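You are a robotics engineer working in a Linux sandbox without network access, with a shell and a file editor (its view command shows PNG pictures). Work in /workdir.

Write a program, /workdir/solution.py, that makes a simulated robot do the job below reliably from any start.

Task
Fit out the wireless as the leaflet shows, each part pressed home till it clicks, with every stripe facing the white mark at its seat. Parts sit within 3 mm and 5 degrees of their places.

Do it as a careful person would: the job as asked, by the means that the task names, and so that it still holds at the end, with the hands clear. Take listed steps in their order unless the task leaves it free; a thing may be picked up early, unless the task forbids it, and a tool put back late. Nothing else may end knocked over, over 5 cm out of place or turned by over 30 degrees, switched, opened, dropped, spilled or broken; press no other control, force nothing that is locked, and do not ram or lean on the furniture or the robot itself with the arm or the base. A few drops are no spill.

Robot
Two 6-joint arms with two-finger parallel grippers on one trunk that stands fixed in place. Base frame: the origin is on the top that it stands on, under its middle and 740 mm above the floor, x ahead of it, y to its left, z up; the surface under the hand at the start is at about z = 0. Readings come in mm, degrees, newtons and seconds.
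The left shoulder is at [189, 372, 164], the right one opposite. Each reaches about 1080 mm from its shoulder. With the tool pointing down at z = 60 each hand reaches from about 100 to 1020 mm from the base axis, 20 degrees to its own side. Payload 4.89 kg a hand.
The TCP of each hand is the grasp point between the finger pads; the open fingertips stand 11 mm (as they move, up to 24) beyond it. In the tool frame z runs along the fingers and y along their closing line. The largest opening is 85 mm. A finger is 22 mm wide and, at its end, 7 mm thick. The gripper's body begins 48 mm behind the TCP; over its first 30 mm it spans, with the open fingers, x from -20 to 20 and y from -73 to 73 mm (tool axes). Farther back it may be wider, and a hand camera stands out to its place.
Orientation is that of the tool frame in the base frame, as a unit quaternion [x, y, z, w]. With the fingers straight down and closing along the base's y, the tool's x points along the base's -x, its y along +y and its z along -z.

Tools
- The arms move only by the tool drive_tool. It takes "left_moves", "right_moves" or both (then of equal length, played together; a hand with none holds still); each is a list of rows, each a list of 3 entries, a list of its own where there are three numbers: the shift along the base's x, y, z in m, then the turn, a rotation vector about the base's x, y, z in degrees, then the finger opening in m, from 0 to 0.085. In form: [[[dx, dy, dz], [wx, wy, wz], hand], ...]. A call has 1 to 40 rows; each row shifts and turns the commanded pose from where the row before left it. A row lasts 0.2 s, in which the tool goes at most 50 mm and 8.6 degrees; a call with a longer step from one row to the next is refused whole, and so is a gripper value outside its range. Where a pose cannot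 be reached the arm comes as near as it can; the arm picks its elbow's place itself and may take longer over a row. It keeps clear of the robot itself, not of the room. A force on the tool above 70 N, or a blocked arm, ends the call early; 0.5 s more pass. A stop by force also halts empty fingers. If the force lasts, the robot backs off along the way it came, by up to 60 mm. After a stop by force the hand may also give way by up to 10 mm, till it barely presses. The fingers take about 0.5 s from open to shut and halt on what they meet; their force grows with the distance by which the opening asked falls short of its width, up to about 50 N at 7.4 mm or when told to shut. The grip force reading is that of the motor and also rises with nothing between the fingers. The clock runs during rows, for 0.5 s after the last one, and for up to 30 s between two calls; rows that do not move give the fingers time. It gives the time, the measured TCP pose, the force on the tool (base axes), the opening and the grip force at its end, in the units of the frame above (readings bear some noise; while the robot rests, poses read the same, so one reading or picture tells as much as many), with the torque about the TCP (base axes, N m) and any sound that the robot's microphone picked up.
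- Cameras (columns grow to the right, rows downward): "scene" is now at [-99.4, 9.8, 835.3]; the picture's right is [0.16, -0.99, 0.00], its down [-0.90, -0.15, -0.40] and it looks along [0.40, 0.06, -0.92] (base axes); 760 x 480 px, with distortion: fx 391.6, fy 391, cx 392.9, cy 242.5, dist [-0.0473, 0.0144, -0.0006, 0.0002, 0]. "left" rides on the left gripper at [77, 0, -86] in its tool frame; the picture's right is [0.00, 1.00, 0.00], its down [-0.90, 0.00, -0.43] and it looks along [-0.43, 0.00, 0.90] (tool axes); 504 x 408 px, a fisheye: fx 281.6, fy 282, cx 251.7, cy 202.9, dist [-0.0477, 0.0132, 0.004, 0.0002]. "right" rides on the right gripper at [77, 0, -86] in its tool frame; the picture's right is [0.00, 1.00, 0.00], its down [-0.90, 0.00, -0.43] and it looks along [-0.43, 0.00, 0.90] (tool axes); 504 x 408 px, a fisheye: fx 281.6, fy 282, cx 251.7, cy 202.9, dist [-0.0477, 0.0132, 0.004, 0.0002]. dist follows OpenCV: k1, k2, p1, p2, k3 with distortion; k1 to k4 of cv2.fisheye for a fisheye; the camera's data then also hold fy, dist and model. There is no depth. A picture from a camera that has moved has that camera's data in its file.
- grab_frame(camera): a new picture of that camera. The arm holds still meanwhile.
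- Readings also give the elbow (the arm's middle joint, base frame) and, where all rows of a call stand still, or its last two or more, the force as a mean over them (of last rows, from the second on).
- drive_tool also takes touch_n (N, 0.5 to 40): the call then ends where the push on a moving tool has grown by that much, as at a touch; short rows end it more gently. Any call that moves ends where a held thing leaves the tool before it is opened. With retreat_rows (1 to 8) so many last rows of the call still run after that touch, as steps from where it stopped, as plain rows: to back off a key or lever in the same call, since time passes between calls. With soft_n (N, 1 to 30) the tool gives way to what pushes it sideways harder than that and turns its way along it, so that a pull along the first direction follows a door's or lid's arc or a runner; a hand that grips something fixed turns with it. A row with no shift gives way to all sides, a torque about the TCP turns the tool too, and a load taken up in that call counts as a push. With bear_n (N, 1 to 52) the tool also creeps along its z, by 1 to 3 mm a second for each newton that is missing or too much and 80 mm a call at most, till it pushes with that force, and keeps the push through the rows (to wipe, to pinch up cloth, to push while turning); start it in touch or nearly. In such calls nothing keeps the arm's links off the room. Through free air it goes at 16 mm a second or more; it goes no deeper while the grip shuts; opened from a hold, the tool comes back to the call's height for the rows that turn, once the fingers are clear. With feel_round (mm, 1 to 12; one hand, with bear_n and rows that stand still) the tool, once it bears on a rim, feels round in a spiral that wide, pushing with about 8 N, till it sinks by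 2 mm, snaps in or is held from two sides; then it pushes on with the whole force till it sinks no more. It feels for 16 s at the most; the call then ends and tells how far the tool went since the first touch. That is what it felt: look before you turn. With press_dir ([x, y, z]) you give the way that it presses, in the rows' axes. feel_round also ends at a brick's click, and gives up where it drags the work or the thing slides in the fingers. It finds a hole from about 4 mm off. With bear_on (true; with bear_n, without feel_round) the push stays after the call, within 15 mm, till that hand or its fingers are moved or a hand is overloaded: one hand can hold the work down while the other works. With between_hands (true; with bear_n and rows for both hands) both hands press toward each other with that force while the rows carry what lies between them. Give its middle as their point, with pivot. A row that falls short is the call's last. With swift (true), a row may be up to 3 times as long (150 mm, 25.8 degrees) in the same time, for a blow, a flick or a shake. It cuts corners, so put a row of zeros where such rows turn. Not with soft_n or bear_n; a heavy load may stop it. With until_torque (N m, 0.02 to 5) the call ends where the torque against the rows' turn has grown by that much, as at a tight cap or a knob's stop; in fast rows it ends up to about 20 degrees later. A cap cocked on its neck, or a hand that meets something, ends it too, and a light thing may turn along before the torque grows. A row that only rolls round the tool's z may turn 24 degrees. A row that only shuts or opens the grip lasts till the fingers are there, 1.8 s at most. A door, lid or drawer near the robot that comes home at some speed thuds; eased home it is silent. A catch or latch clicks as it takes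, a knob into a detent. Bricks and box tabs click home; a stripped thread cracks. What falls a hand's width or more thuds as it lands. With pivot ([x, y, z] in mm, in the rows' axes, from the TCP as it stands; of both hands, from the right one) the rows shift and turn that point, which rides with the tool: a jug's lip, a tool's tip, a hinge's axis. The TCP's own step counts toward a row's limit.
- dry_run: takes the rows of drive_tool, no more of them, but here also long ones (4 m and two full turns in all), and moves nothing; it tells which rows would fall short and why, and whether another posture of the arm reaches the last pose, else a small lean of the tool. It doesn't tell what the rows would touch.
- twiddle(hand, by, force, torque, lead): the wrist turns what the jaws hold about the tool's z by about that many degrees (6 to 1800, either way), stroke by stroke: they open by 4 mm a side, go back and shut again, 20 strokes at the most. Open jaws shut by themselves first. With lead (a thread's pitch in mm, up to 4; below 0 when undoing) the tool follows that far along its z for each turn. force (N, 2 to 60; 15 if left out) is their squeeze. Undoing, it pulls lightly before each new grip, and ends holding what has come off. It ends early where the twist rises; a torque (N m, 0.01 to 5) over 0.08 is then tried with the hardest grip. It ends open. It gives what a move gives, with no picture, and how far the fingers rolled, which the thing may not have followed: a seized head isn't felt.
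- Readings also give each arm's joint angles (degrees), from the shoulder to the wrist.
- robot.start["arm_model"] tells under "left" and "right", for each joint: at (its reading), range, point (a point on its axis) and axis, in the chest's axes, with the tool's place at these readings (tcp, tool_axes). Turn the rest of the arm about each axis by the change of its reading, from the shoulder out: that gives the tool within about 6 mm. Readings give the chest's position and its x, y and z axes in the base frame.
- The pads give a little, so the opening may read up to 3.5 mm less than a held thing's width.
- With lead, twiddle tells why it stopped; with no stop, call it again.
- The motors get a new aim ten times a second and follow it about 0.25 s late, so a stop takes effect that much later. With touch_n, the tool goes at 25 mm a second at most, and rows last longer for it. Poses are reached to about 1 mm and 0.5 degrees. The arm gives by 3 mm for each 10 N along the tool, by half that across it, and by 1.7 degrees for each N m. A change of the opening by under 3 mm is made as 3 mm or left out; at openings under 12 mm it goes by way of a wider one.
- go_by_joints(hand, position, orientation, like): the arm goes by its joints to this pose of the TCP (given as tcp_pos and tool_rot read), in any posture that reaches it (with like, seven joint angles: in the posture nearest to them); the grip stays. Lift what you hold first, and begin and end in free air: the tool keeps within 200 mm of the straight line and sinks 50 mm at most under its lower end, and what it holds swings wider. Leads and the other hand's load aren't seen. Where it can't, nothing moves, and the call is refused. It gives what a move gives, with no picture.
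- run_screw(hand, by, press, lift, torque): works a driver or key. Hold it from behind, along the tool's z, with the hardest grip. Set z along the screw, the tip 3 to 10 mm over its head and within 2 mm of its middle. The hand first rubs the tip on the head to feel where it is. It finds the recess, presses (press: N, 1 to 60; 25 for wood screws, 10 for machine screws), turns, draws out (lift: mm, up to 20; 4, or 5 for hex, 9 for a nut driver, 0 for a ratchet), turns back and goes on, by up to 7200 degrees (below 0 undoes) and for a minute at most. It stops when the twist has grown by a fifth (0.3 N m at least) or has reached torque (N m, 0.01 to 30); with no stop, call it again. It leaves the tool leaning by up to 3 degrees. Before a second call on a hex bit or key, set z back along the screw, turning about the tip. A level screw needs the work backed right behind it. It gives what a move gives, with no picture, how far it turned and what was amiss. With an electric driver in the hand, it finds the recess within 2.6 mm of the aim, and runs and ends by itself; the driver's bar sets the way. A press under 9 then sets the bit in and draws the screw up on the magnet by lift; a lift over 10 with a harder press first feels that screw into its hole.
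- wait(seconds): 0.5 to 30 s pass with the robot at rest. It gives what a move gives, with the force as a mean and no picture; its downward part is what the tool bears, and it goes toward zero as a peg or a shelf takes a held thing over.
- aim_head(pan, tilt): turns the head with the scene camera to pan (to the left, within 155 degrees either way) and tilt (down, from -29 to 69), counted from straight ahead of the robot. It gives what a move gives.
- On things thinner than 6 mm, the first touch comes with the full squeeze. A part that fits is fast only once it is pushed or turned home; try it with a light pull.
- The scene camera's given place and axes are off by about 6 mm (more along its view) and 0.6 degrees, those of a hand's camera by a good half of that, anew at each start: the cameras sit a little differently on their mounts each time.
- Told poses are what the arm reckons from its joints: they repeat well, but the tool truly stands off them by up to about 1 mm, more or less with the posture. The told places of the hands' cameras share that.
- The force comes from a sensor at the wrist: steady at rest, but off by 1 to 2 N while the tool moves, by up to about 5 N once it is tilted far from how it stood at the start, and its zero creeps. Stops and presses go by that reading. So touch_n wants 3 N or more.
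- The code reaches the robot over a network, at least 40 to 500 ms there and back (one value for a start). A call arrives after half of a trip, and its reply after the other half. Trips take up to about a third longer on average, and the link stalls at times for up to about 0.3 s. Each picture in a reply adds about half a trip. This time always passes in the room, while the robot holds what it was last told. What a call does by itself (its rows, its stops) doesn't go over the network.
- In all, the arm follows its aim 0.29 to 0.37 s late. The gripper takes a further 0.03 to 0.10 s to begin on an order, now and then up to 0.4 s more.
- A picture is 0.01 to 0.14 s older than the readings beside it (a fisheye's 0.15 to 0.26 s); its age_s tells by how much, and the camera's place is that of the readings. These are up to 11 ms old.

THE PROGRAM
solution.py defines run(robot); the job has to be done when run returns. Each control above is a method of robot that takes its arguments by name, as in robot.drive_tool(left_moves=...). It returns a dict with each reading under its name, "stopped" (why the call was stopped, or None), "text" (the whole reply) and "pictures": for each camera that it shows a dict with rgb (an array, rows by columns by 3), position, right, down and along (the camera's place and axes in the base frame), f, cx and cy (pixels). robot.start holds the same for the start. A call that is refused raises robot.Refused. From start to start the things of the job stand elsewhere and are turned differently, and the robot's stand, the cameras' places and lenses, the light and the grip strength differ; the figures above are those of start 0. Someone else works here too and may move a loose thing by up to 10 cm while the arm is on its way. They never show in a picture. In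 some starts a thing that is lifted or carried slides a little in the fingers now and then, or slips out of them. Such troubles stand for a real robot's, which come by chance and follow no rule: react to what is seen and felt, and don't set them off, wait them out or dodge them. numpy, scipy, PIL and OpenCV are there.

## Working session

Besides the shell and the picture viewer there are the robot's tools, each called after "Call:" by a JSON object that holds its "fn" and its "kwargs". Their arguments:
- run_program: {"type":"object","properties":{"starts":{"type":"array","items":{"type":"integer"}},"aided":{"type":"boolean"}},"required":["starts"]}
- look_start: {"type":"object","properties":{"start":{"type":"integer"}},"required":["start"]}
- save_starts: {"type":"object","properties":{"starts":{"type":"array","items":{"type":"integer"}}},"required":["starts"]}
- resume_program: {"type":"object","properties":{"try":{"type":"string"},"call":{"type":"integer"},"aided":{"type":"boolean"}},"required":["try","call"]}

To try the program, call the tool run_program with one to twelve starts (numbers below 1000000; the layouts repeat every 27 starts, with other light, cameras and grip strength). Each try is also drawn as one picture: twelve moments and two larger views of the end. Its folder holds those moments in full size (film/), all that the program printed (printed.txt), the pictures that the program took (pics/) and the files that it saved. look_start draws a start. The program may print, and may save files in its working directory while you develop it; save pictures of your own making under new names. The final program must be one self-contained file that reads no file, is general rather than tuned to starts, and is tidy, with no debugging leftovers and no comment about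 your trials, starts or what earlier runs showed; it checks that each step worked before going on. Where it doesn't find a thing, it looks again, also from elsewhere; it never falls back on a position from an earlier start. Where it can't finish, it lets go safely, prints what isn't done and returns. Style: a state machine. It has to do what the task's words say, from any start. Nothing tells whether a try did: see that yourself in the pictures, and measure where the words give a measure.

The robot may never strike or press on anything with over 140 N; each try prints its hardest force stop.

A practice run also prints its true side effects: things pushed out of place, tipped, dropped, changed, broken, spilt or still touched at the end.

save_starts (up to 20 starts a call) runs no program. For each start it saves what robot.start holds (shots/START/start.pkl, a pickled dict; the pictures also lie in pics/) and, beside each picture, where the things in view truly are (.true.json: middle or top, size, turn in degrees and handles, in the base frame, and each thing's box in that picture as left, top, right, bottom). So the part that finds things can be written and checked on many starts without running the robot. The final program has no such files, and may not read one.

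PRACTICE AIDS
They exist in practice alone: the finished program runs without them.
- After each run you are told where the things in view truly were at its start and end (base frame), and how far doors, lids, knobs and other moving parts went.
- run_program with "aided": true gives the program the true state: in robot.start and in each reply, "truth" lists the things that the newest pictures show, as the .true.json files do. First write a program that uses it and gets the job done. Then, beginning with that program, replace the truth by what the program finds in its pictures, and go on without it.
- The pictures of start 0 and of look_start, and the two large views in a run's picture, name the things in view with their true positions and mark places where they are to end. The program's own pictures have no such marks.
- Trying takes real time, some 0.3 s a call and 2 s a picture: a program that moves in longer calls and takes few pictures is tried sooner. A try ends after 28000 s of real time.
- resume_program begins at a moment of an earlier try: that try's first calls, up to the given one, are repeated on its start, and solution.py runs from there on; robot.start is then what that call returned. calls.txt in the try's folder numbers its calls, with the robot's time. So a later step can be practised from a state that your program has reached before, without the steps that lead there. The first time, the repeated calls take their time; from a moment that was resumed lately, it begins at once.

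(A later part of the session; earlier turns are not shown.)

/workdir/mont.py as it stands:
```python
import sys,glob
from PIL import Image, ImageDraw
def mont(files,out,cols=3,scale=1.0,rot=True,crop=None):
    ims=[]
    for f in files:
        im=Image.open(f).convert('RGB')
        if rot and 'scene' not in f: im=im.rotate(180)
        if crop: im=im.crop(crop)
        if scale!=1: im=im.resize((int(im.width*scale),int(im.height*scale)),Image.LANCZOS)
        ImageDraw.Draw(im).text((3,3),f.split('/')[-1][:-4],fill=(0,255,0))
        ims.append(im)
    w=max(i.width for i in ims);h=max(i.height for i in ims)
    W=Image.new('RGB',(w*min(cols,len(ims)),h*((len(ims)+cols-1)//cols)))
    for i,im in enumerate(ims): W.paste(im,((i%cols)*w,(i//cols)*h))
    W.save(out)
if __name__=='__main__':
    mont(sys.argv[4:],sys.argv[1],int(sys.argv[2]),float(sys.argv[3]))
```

View /workdir/v/a.png

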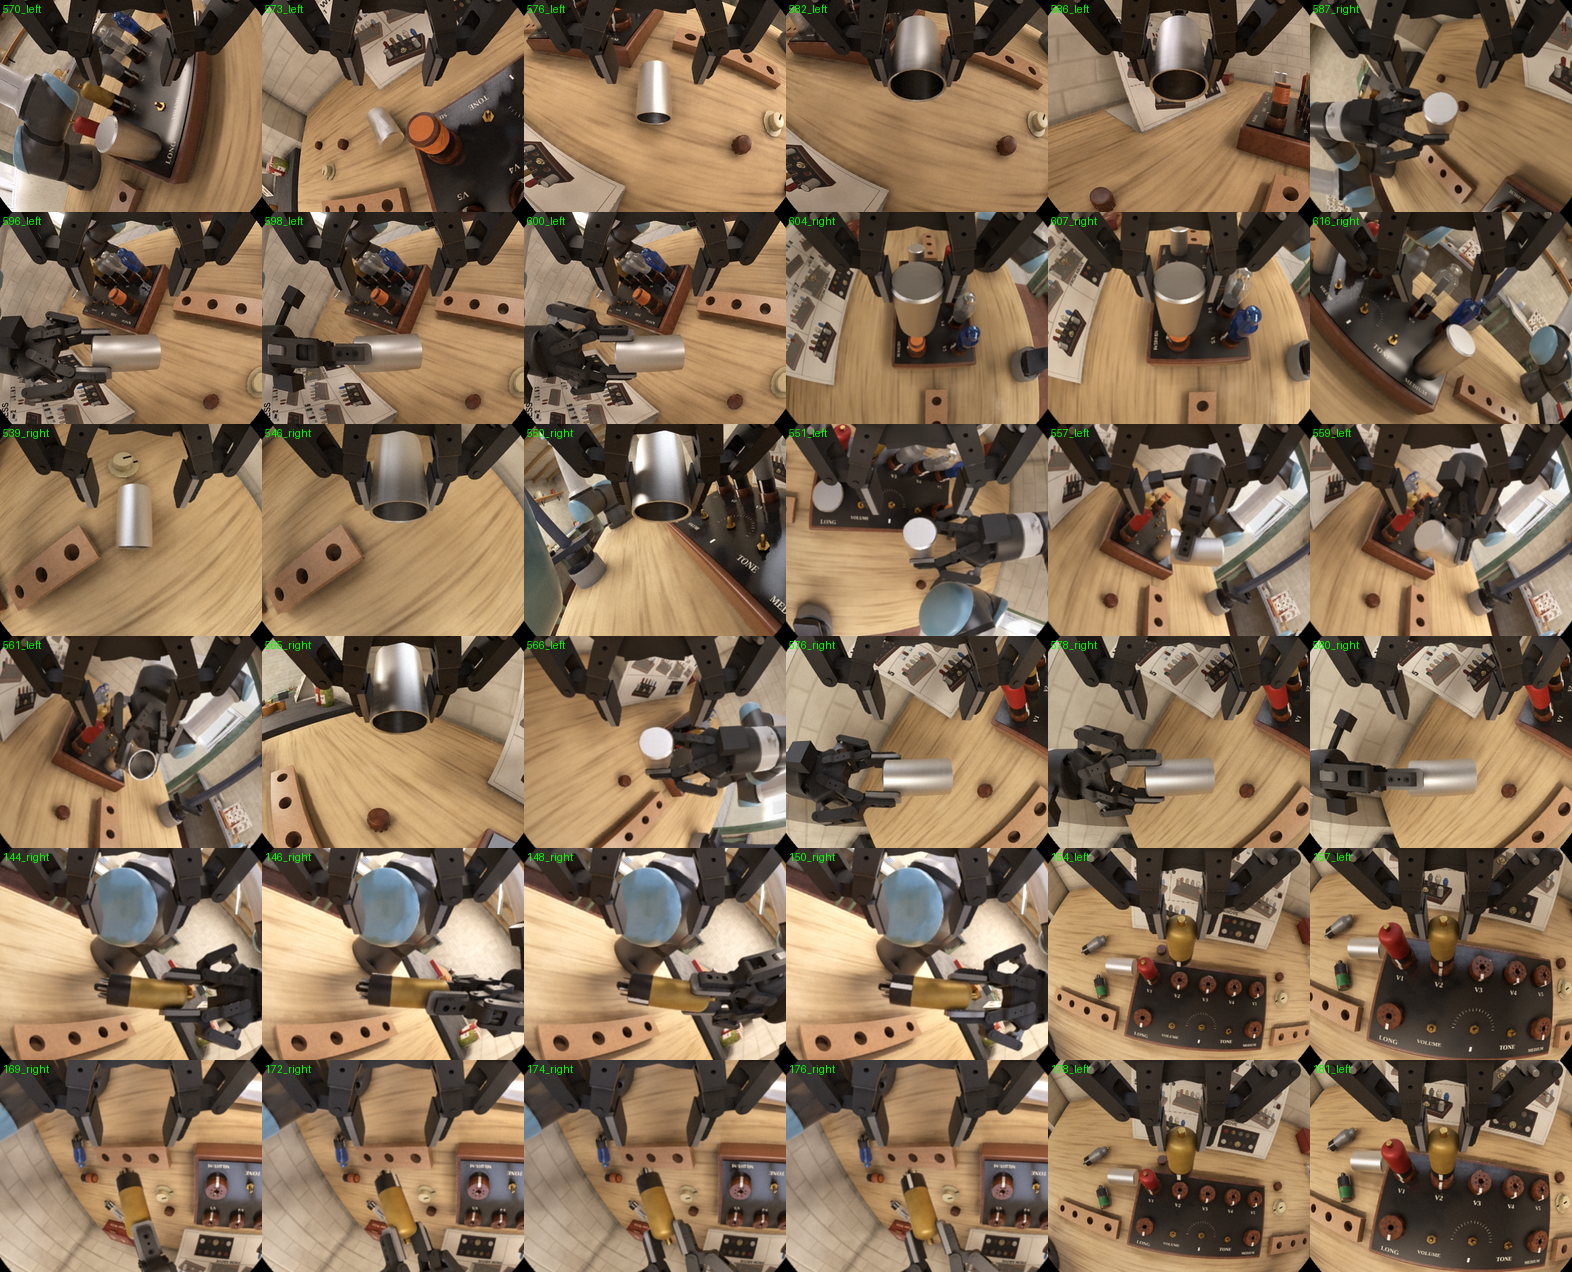

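View /workdir/v/b.png

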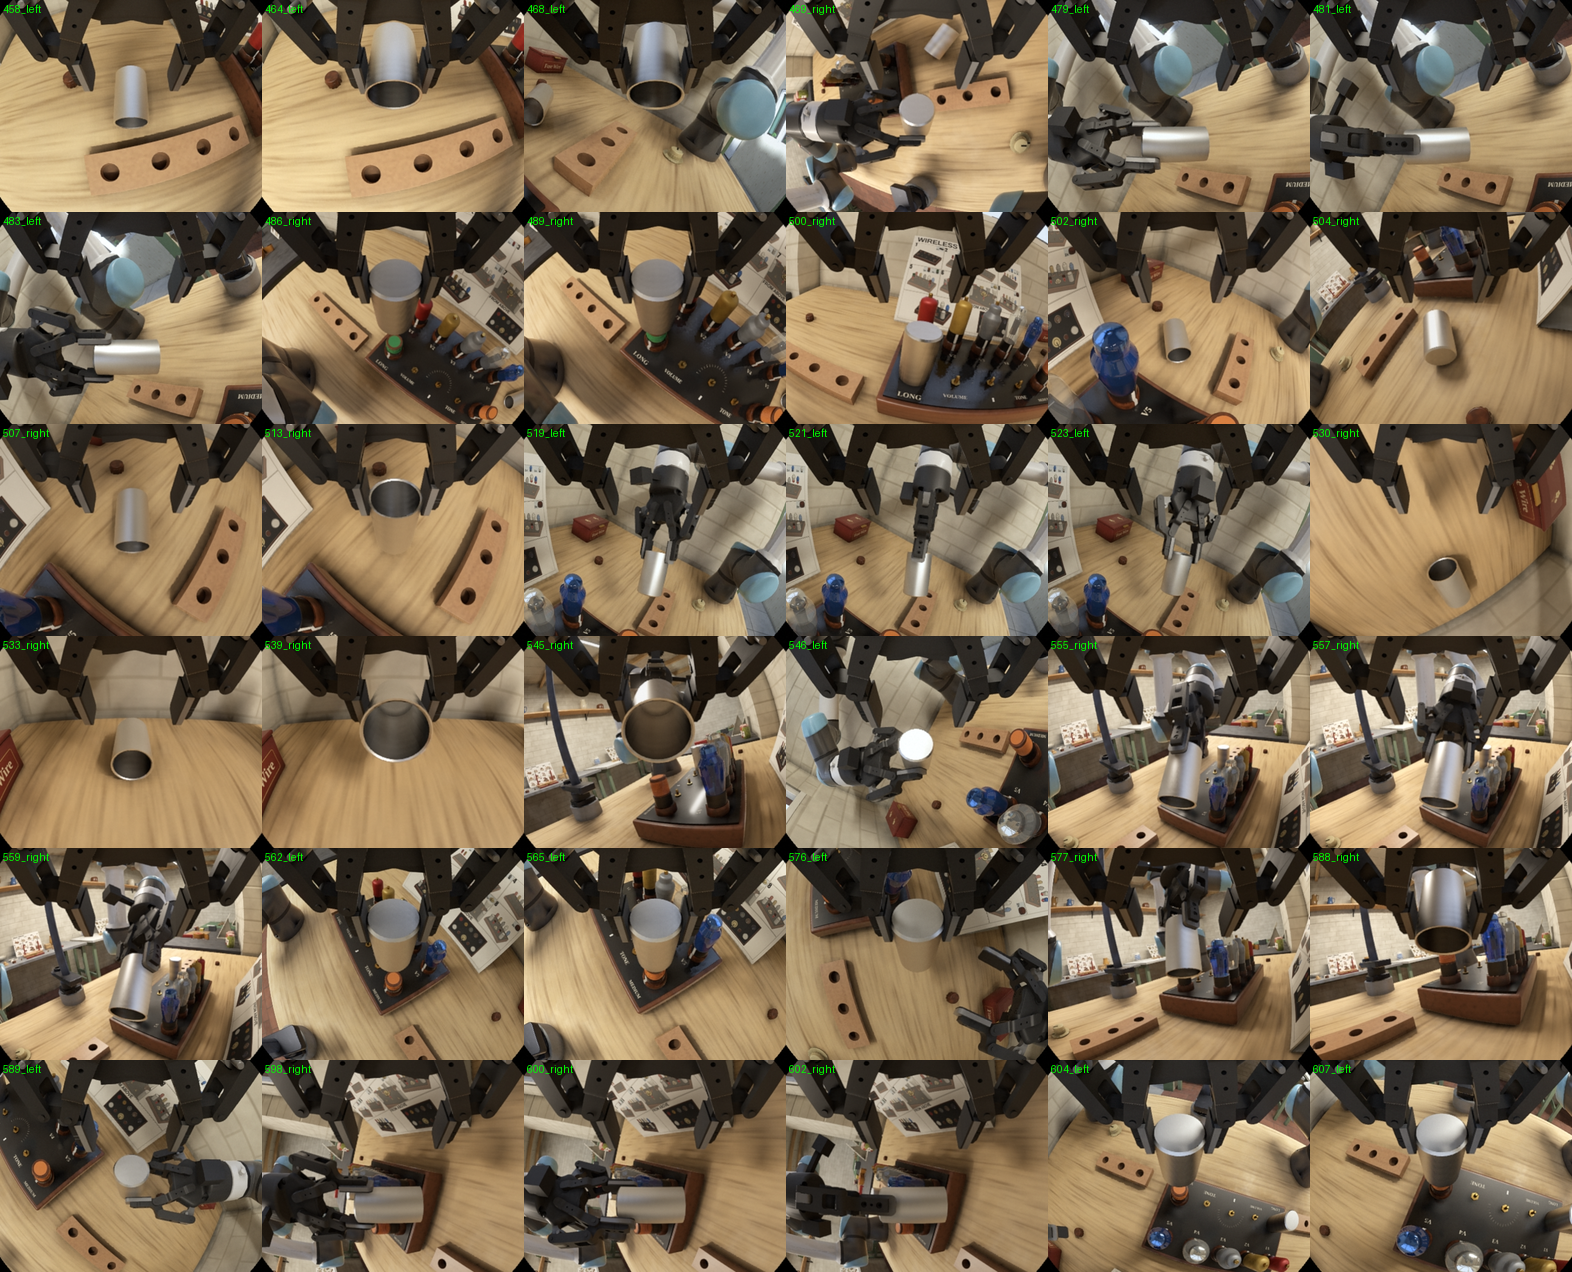

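```bash
cd /workdir && P=runs/058_start; python3 mont.py v/a.png 6 0.52 $(for n in 059 066 075 082 093 095 107 110 118 126 133 142 149 154 526 530 536 540; do ls ${P}277/pics/${n}_*.png; done); sed -n 1,119p src/m_job.py
```

```text
# ---------------------------------------------------------------- the job

@dataclass
class Step:
    """A part and its seat, as the leaflet shows them."""
    kind: Kind
    place: str
    foot: tuple  # where the part's foot ends, in the case's frame
    entry: float  # how far above that it first meets its seat
    fetches: Part = None  # if the step is only to bring this part nearer

    @property
    def seat(self):
        return shift(self.foot)


def plug_step(kind, place, socket):
    return Step(kind, place, (*SOCKETS[socket], SOCKET_TOP - BASE_LOW), BASE_LOW)


STEPS = [plug_step(RED, "V1", 0), plug_step(GOLD, "V2", 1), plug_step(GREY, "V3", 2),
         plug_step(BLUE, "V5", 4), plug_step(CLEAR, "V4", 3),
         plug_step(GREEN, "LONG", 5), plug_step(ORANGE, "MEDIUM", 6),
         Step(CAN, "LONG", (*SOCKETS[5], PLATE), 67), Step(CAN, "MEDIUM", (*SOCKETS[6], PLATE), 67),
         Step(DIAL, "its shaft", (*SHAFTS[0], 54), 12),
         Step(KNOB, "VOLUME", (*SHAFTS[1], 54), 12), Step(KNOB, "TONE", (*SHAFTS[2], 54), 12)]
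MOST_TROUBLES = 10  # for one step
IN_SEAT = 4.5  # a part that comes this near to its seat has surely gone in
MAYBE_IN_SEAT = 9.5  # one that is stopped up to here may have, if it has slid down in the fingers
DETENT = 1.5  # how far above its seat a part stands before the click
KEY_PLAY = 15.7  # how far a plug turns to each side in its socket before the click
KEY_DOUBT = 1.5  # how far off the feel of one end of that play may be


class Job:
    """The state machine: each state is a method that returns the next one."""

    def __init__(self, robot):
        self.bench = Bench()
        self.body = Body(robot, self.bench)
        self.lookout = Lookout(self.body, self.bench)
        self.bench.parts = [Part(step.kind) for step in STEPS]
        self.to_do, self.done, self.fetched = list(STEPS), [], []
        self.step = self.part = self.hold = self.arm = self.grip = None
        self.last_seen = self.seat_tool = self.free_force = self.trouble = self.stuck = None
        self.only_moving = self.surely_in = self.has_swung = False
        self.troubles = self.searches = self.moves = self.misses = 0
        self.empty_places, self.fallen = [], set()  # places where a part was not; kinds that may rest in any way

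    def run(self):
        state = self.start
        while state:
            try:
                state = state()
            except (Trouble, self.body.robot.Refused) as trouble:
                print(f"{state.__name__}: {trouble}")
                self.troubles += 1
                if isinstance(trouble, Lost):
                    self.lose_part()
                self.trouble, self.stuck = trouble, state
                state = self.finish if self.troubles > MOST_TROUBLES + 5 else self.recover

    # -- getting to know the bench

    def start(self):
        for arm in self.body.arms:
            self.bench.make_room_for(arm.balls()[0])
            self.body.glide(arm, shift(Z * (SURVEY_HEIGHT - arm.pose[2, 3])) @ arm.pose)
        return self.survey

    def survey(self):
        bench = self.bench
        views = self.lookout.tour()
        score, (x, y, yaw) = Map(views, PLATE, WHOLE_BENCH, 5).best(CASE_PATTERN, 15, np.arange(0, 360, 8))
        if score < 0.5:
            raise Trouble("the case was not found")
        bench.case = upright([x, y, 0], yaw)
        bench.find_fixtures(views, FIXTURES[:1])
        bench.unexplored = bench.unexplored[LEAFLET in bench.fixtures:]
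        views += self.lookout.calibrate()
        bench.find_fixtures(views, FIXTURES)
        bench.find_parts(views, WITHIN_REACH, bench.parts)
        bench.unexplored = bench.unexplored[:-1]
        return self.plan_ahead

    def plan_ahead(self):
        """Seated valves may bar an arm's swing; a part that would then be hard to reach is fetched first."""
        bench, arms = self.bench, self.body.arms
        for arm in arms:
            arm.find_stop([solid for step in STEPS for solid in step.kind.solids(bench.case @ step.seat)])
        for step, part in zip(STEPS, bench.parts):
            if part.pose is not None and part not in self.fetched and max(arm.stop for arm in arms) > JOINT_LOW[0]:
                above = frame(part.middle, -Z) @ spins([0, 90])
                if not any(arm.at_ease(arm.reach(above), 8).any() for arm in arms):
                    self.to_do.insert(0, replace(step, fetches=part))
                    self.fetched.append(part)
        return self.next_step

    def next_step(self):
        if not self.to_do:
            return self.finish
        self.step = step = self.to_do.pop(0)
        self.troubles = self.searches = self.moves = self.misses = 0
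        self.empty_places, self.has_swung = [], False
        self.body.forget_shunned()
        self.body.left.caution = self.body.right.caution = 0.0
        if step.kind is CAN and not step.fetches and step.place not in [coil.place for coil in self.done]:
            return self.next_step
        seat = transform(self.bench.case, step.foot)
        self.part = step.fetches or min((part for part in self.bench.loose_parts() if part.kind is step.kind),
                                        key=lambda part: part.distance(seat) + 2000 * (part.pose is None))
        self.last_seen = seat if self.part.pose is None else self.part.middle
        return self.approach

    def lose_part(self):
        if self.part.pose is not None:
            self.last_seen = self.part.middle
```

View /workdir/v/a.png

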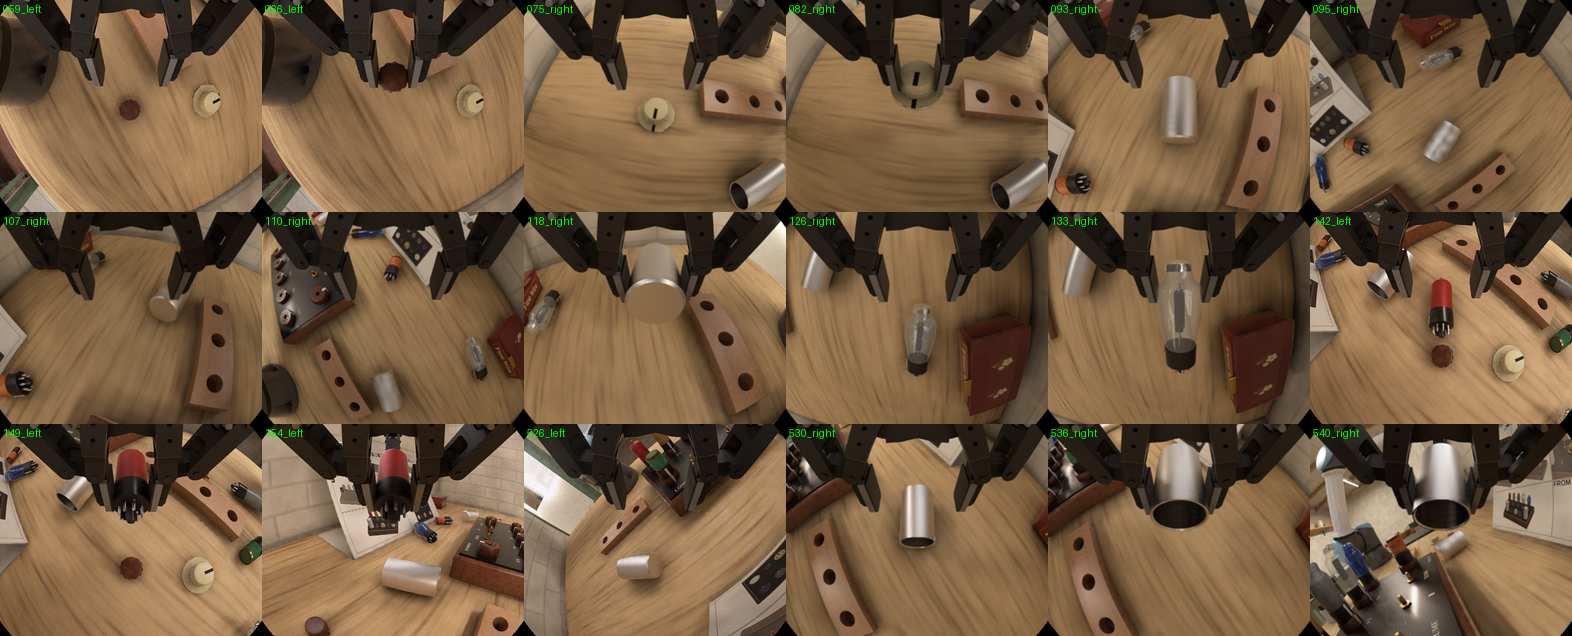

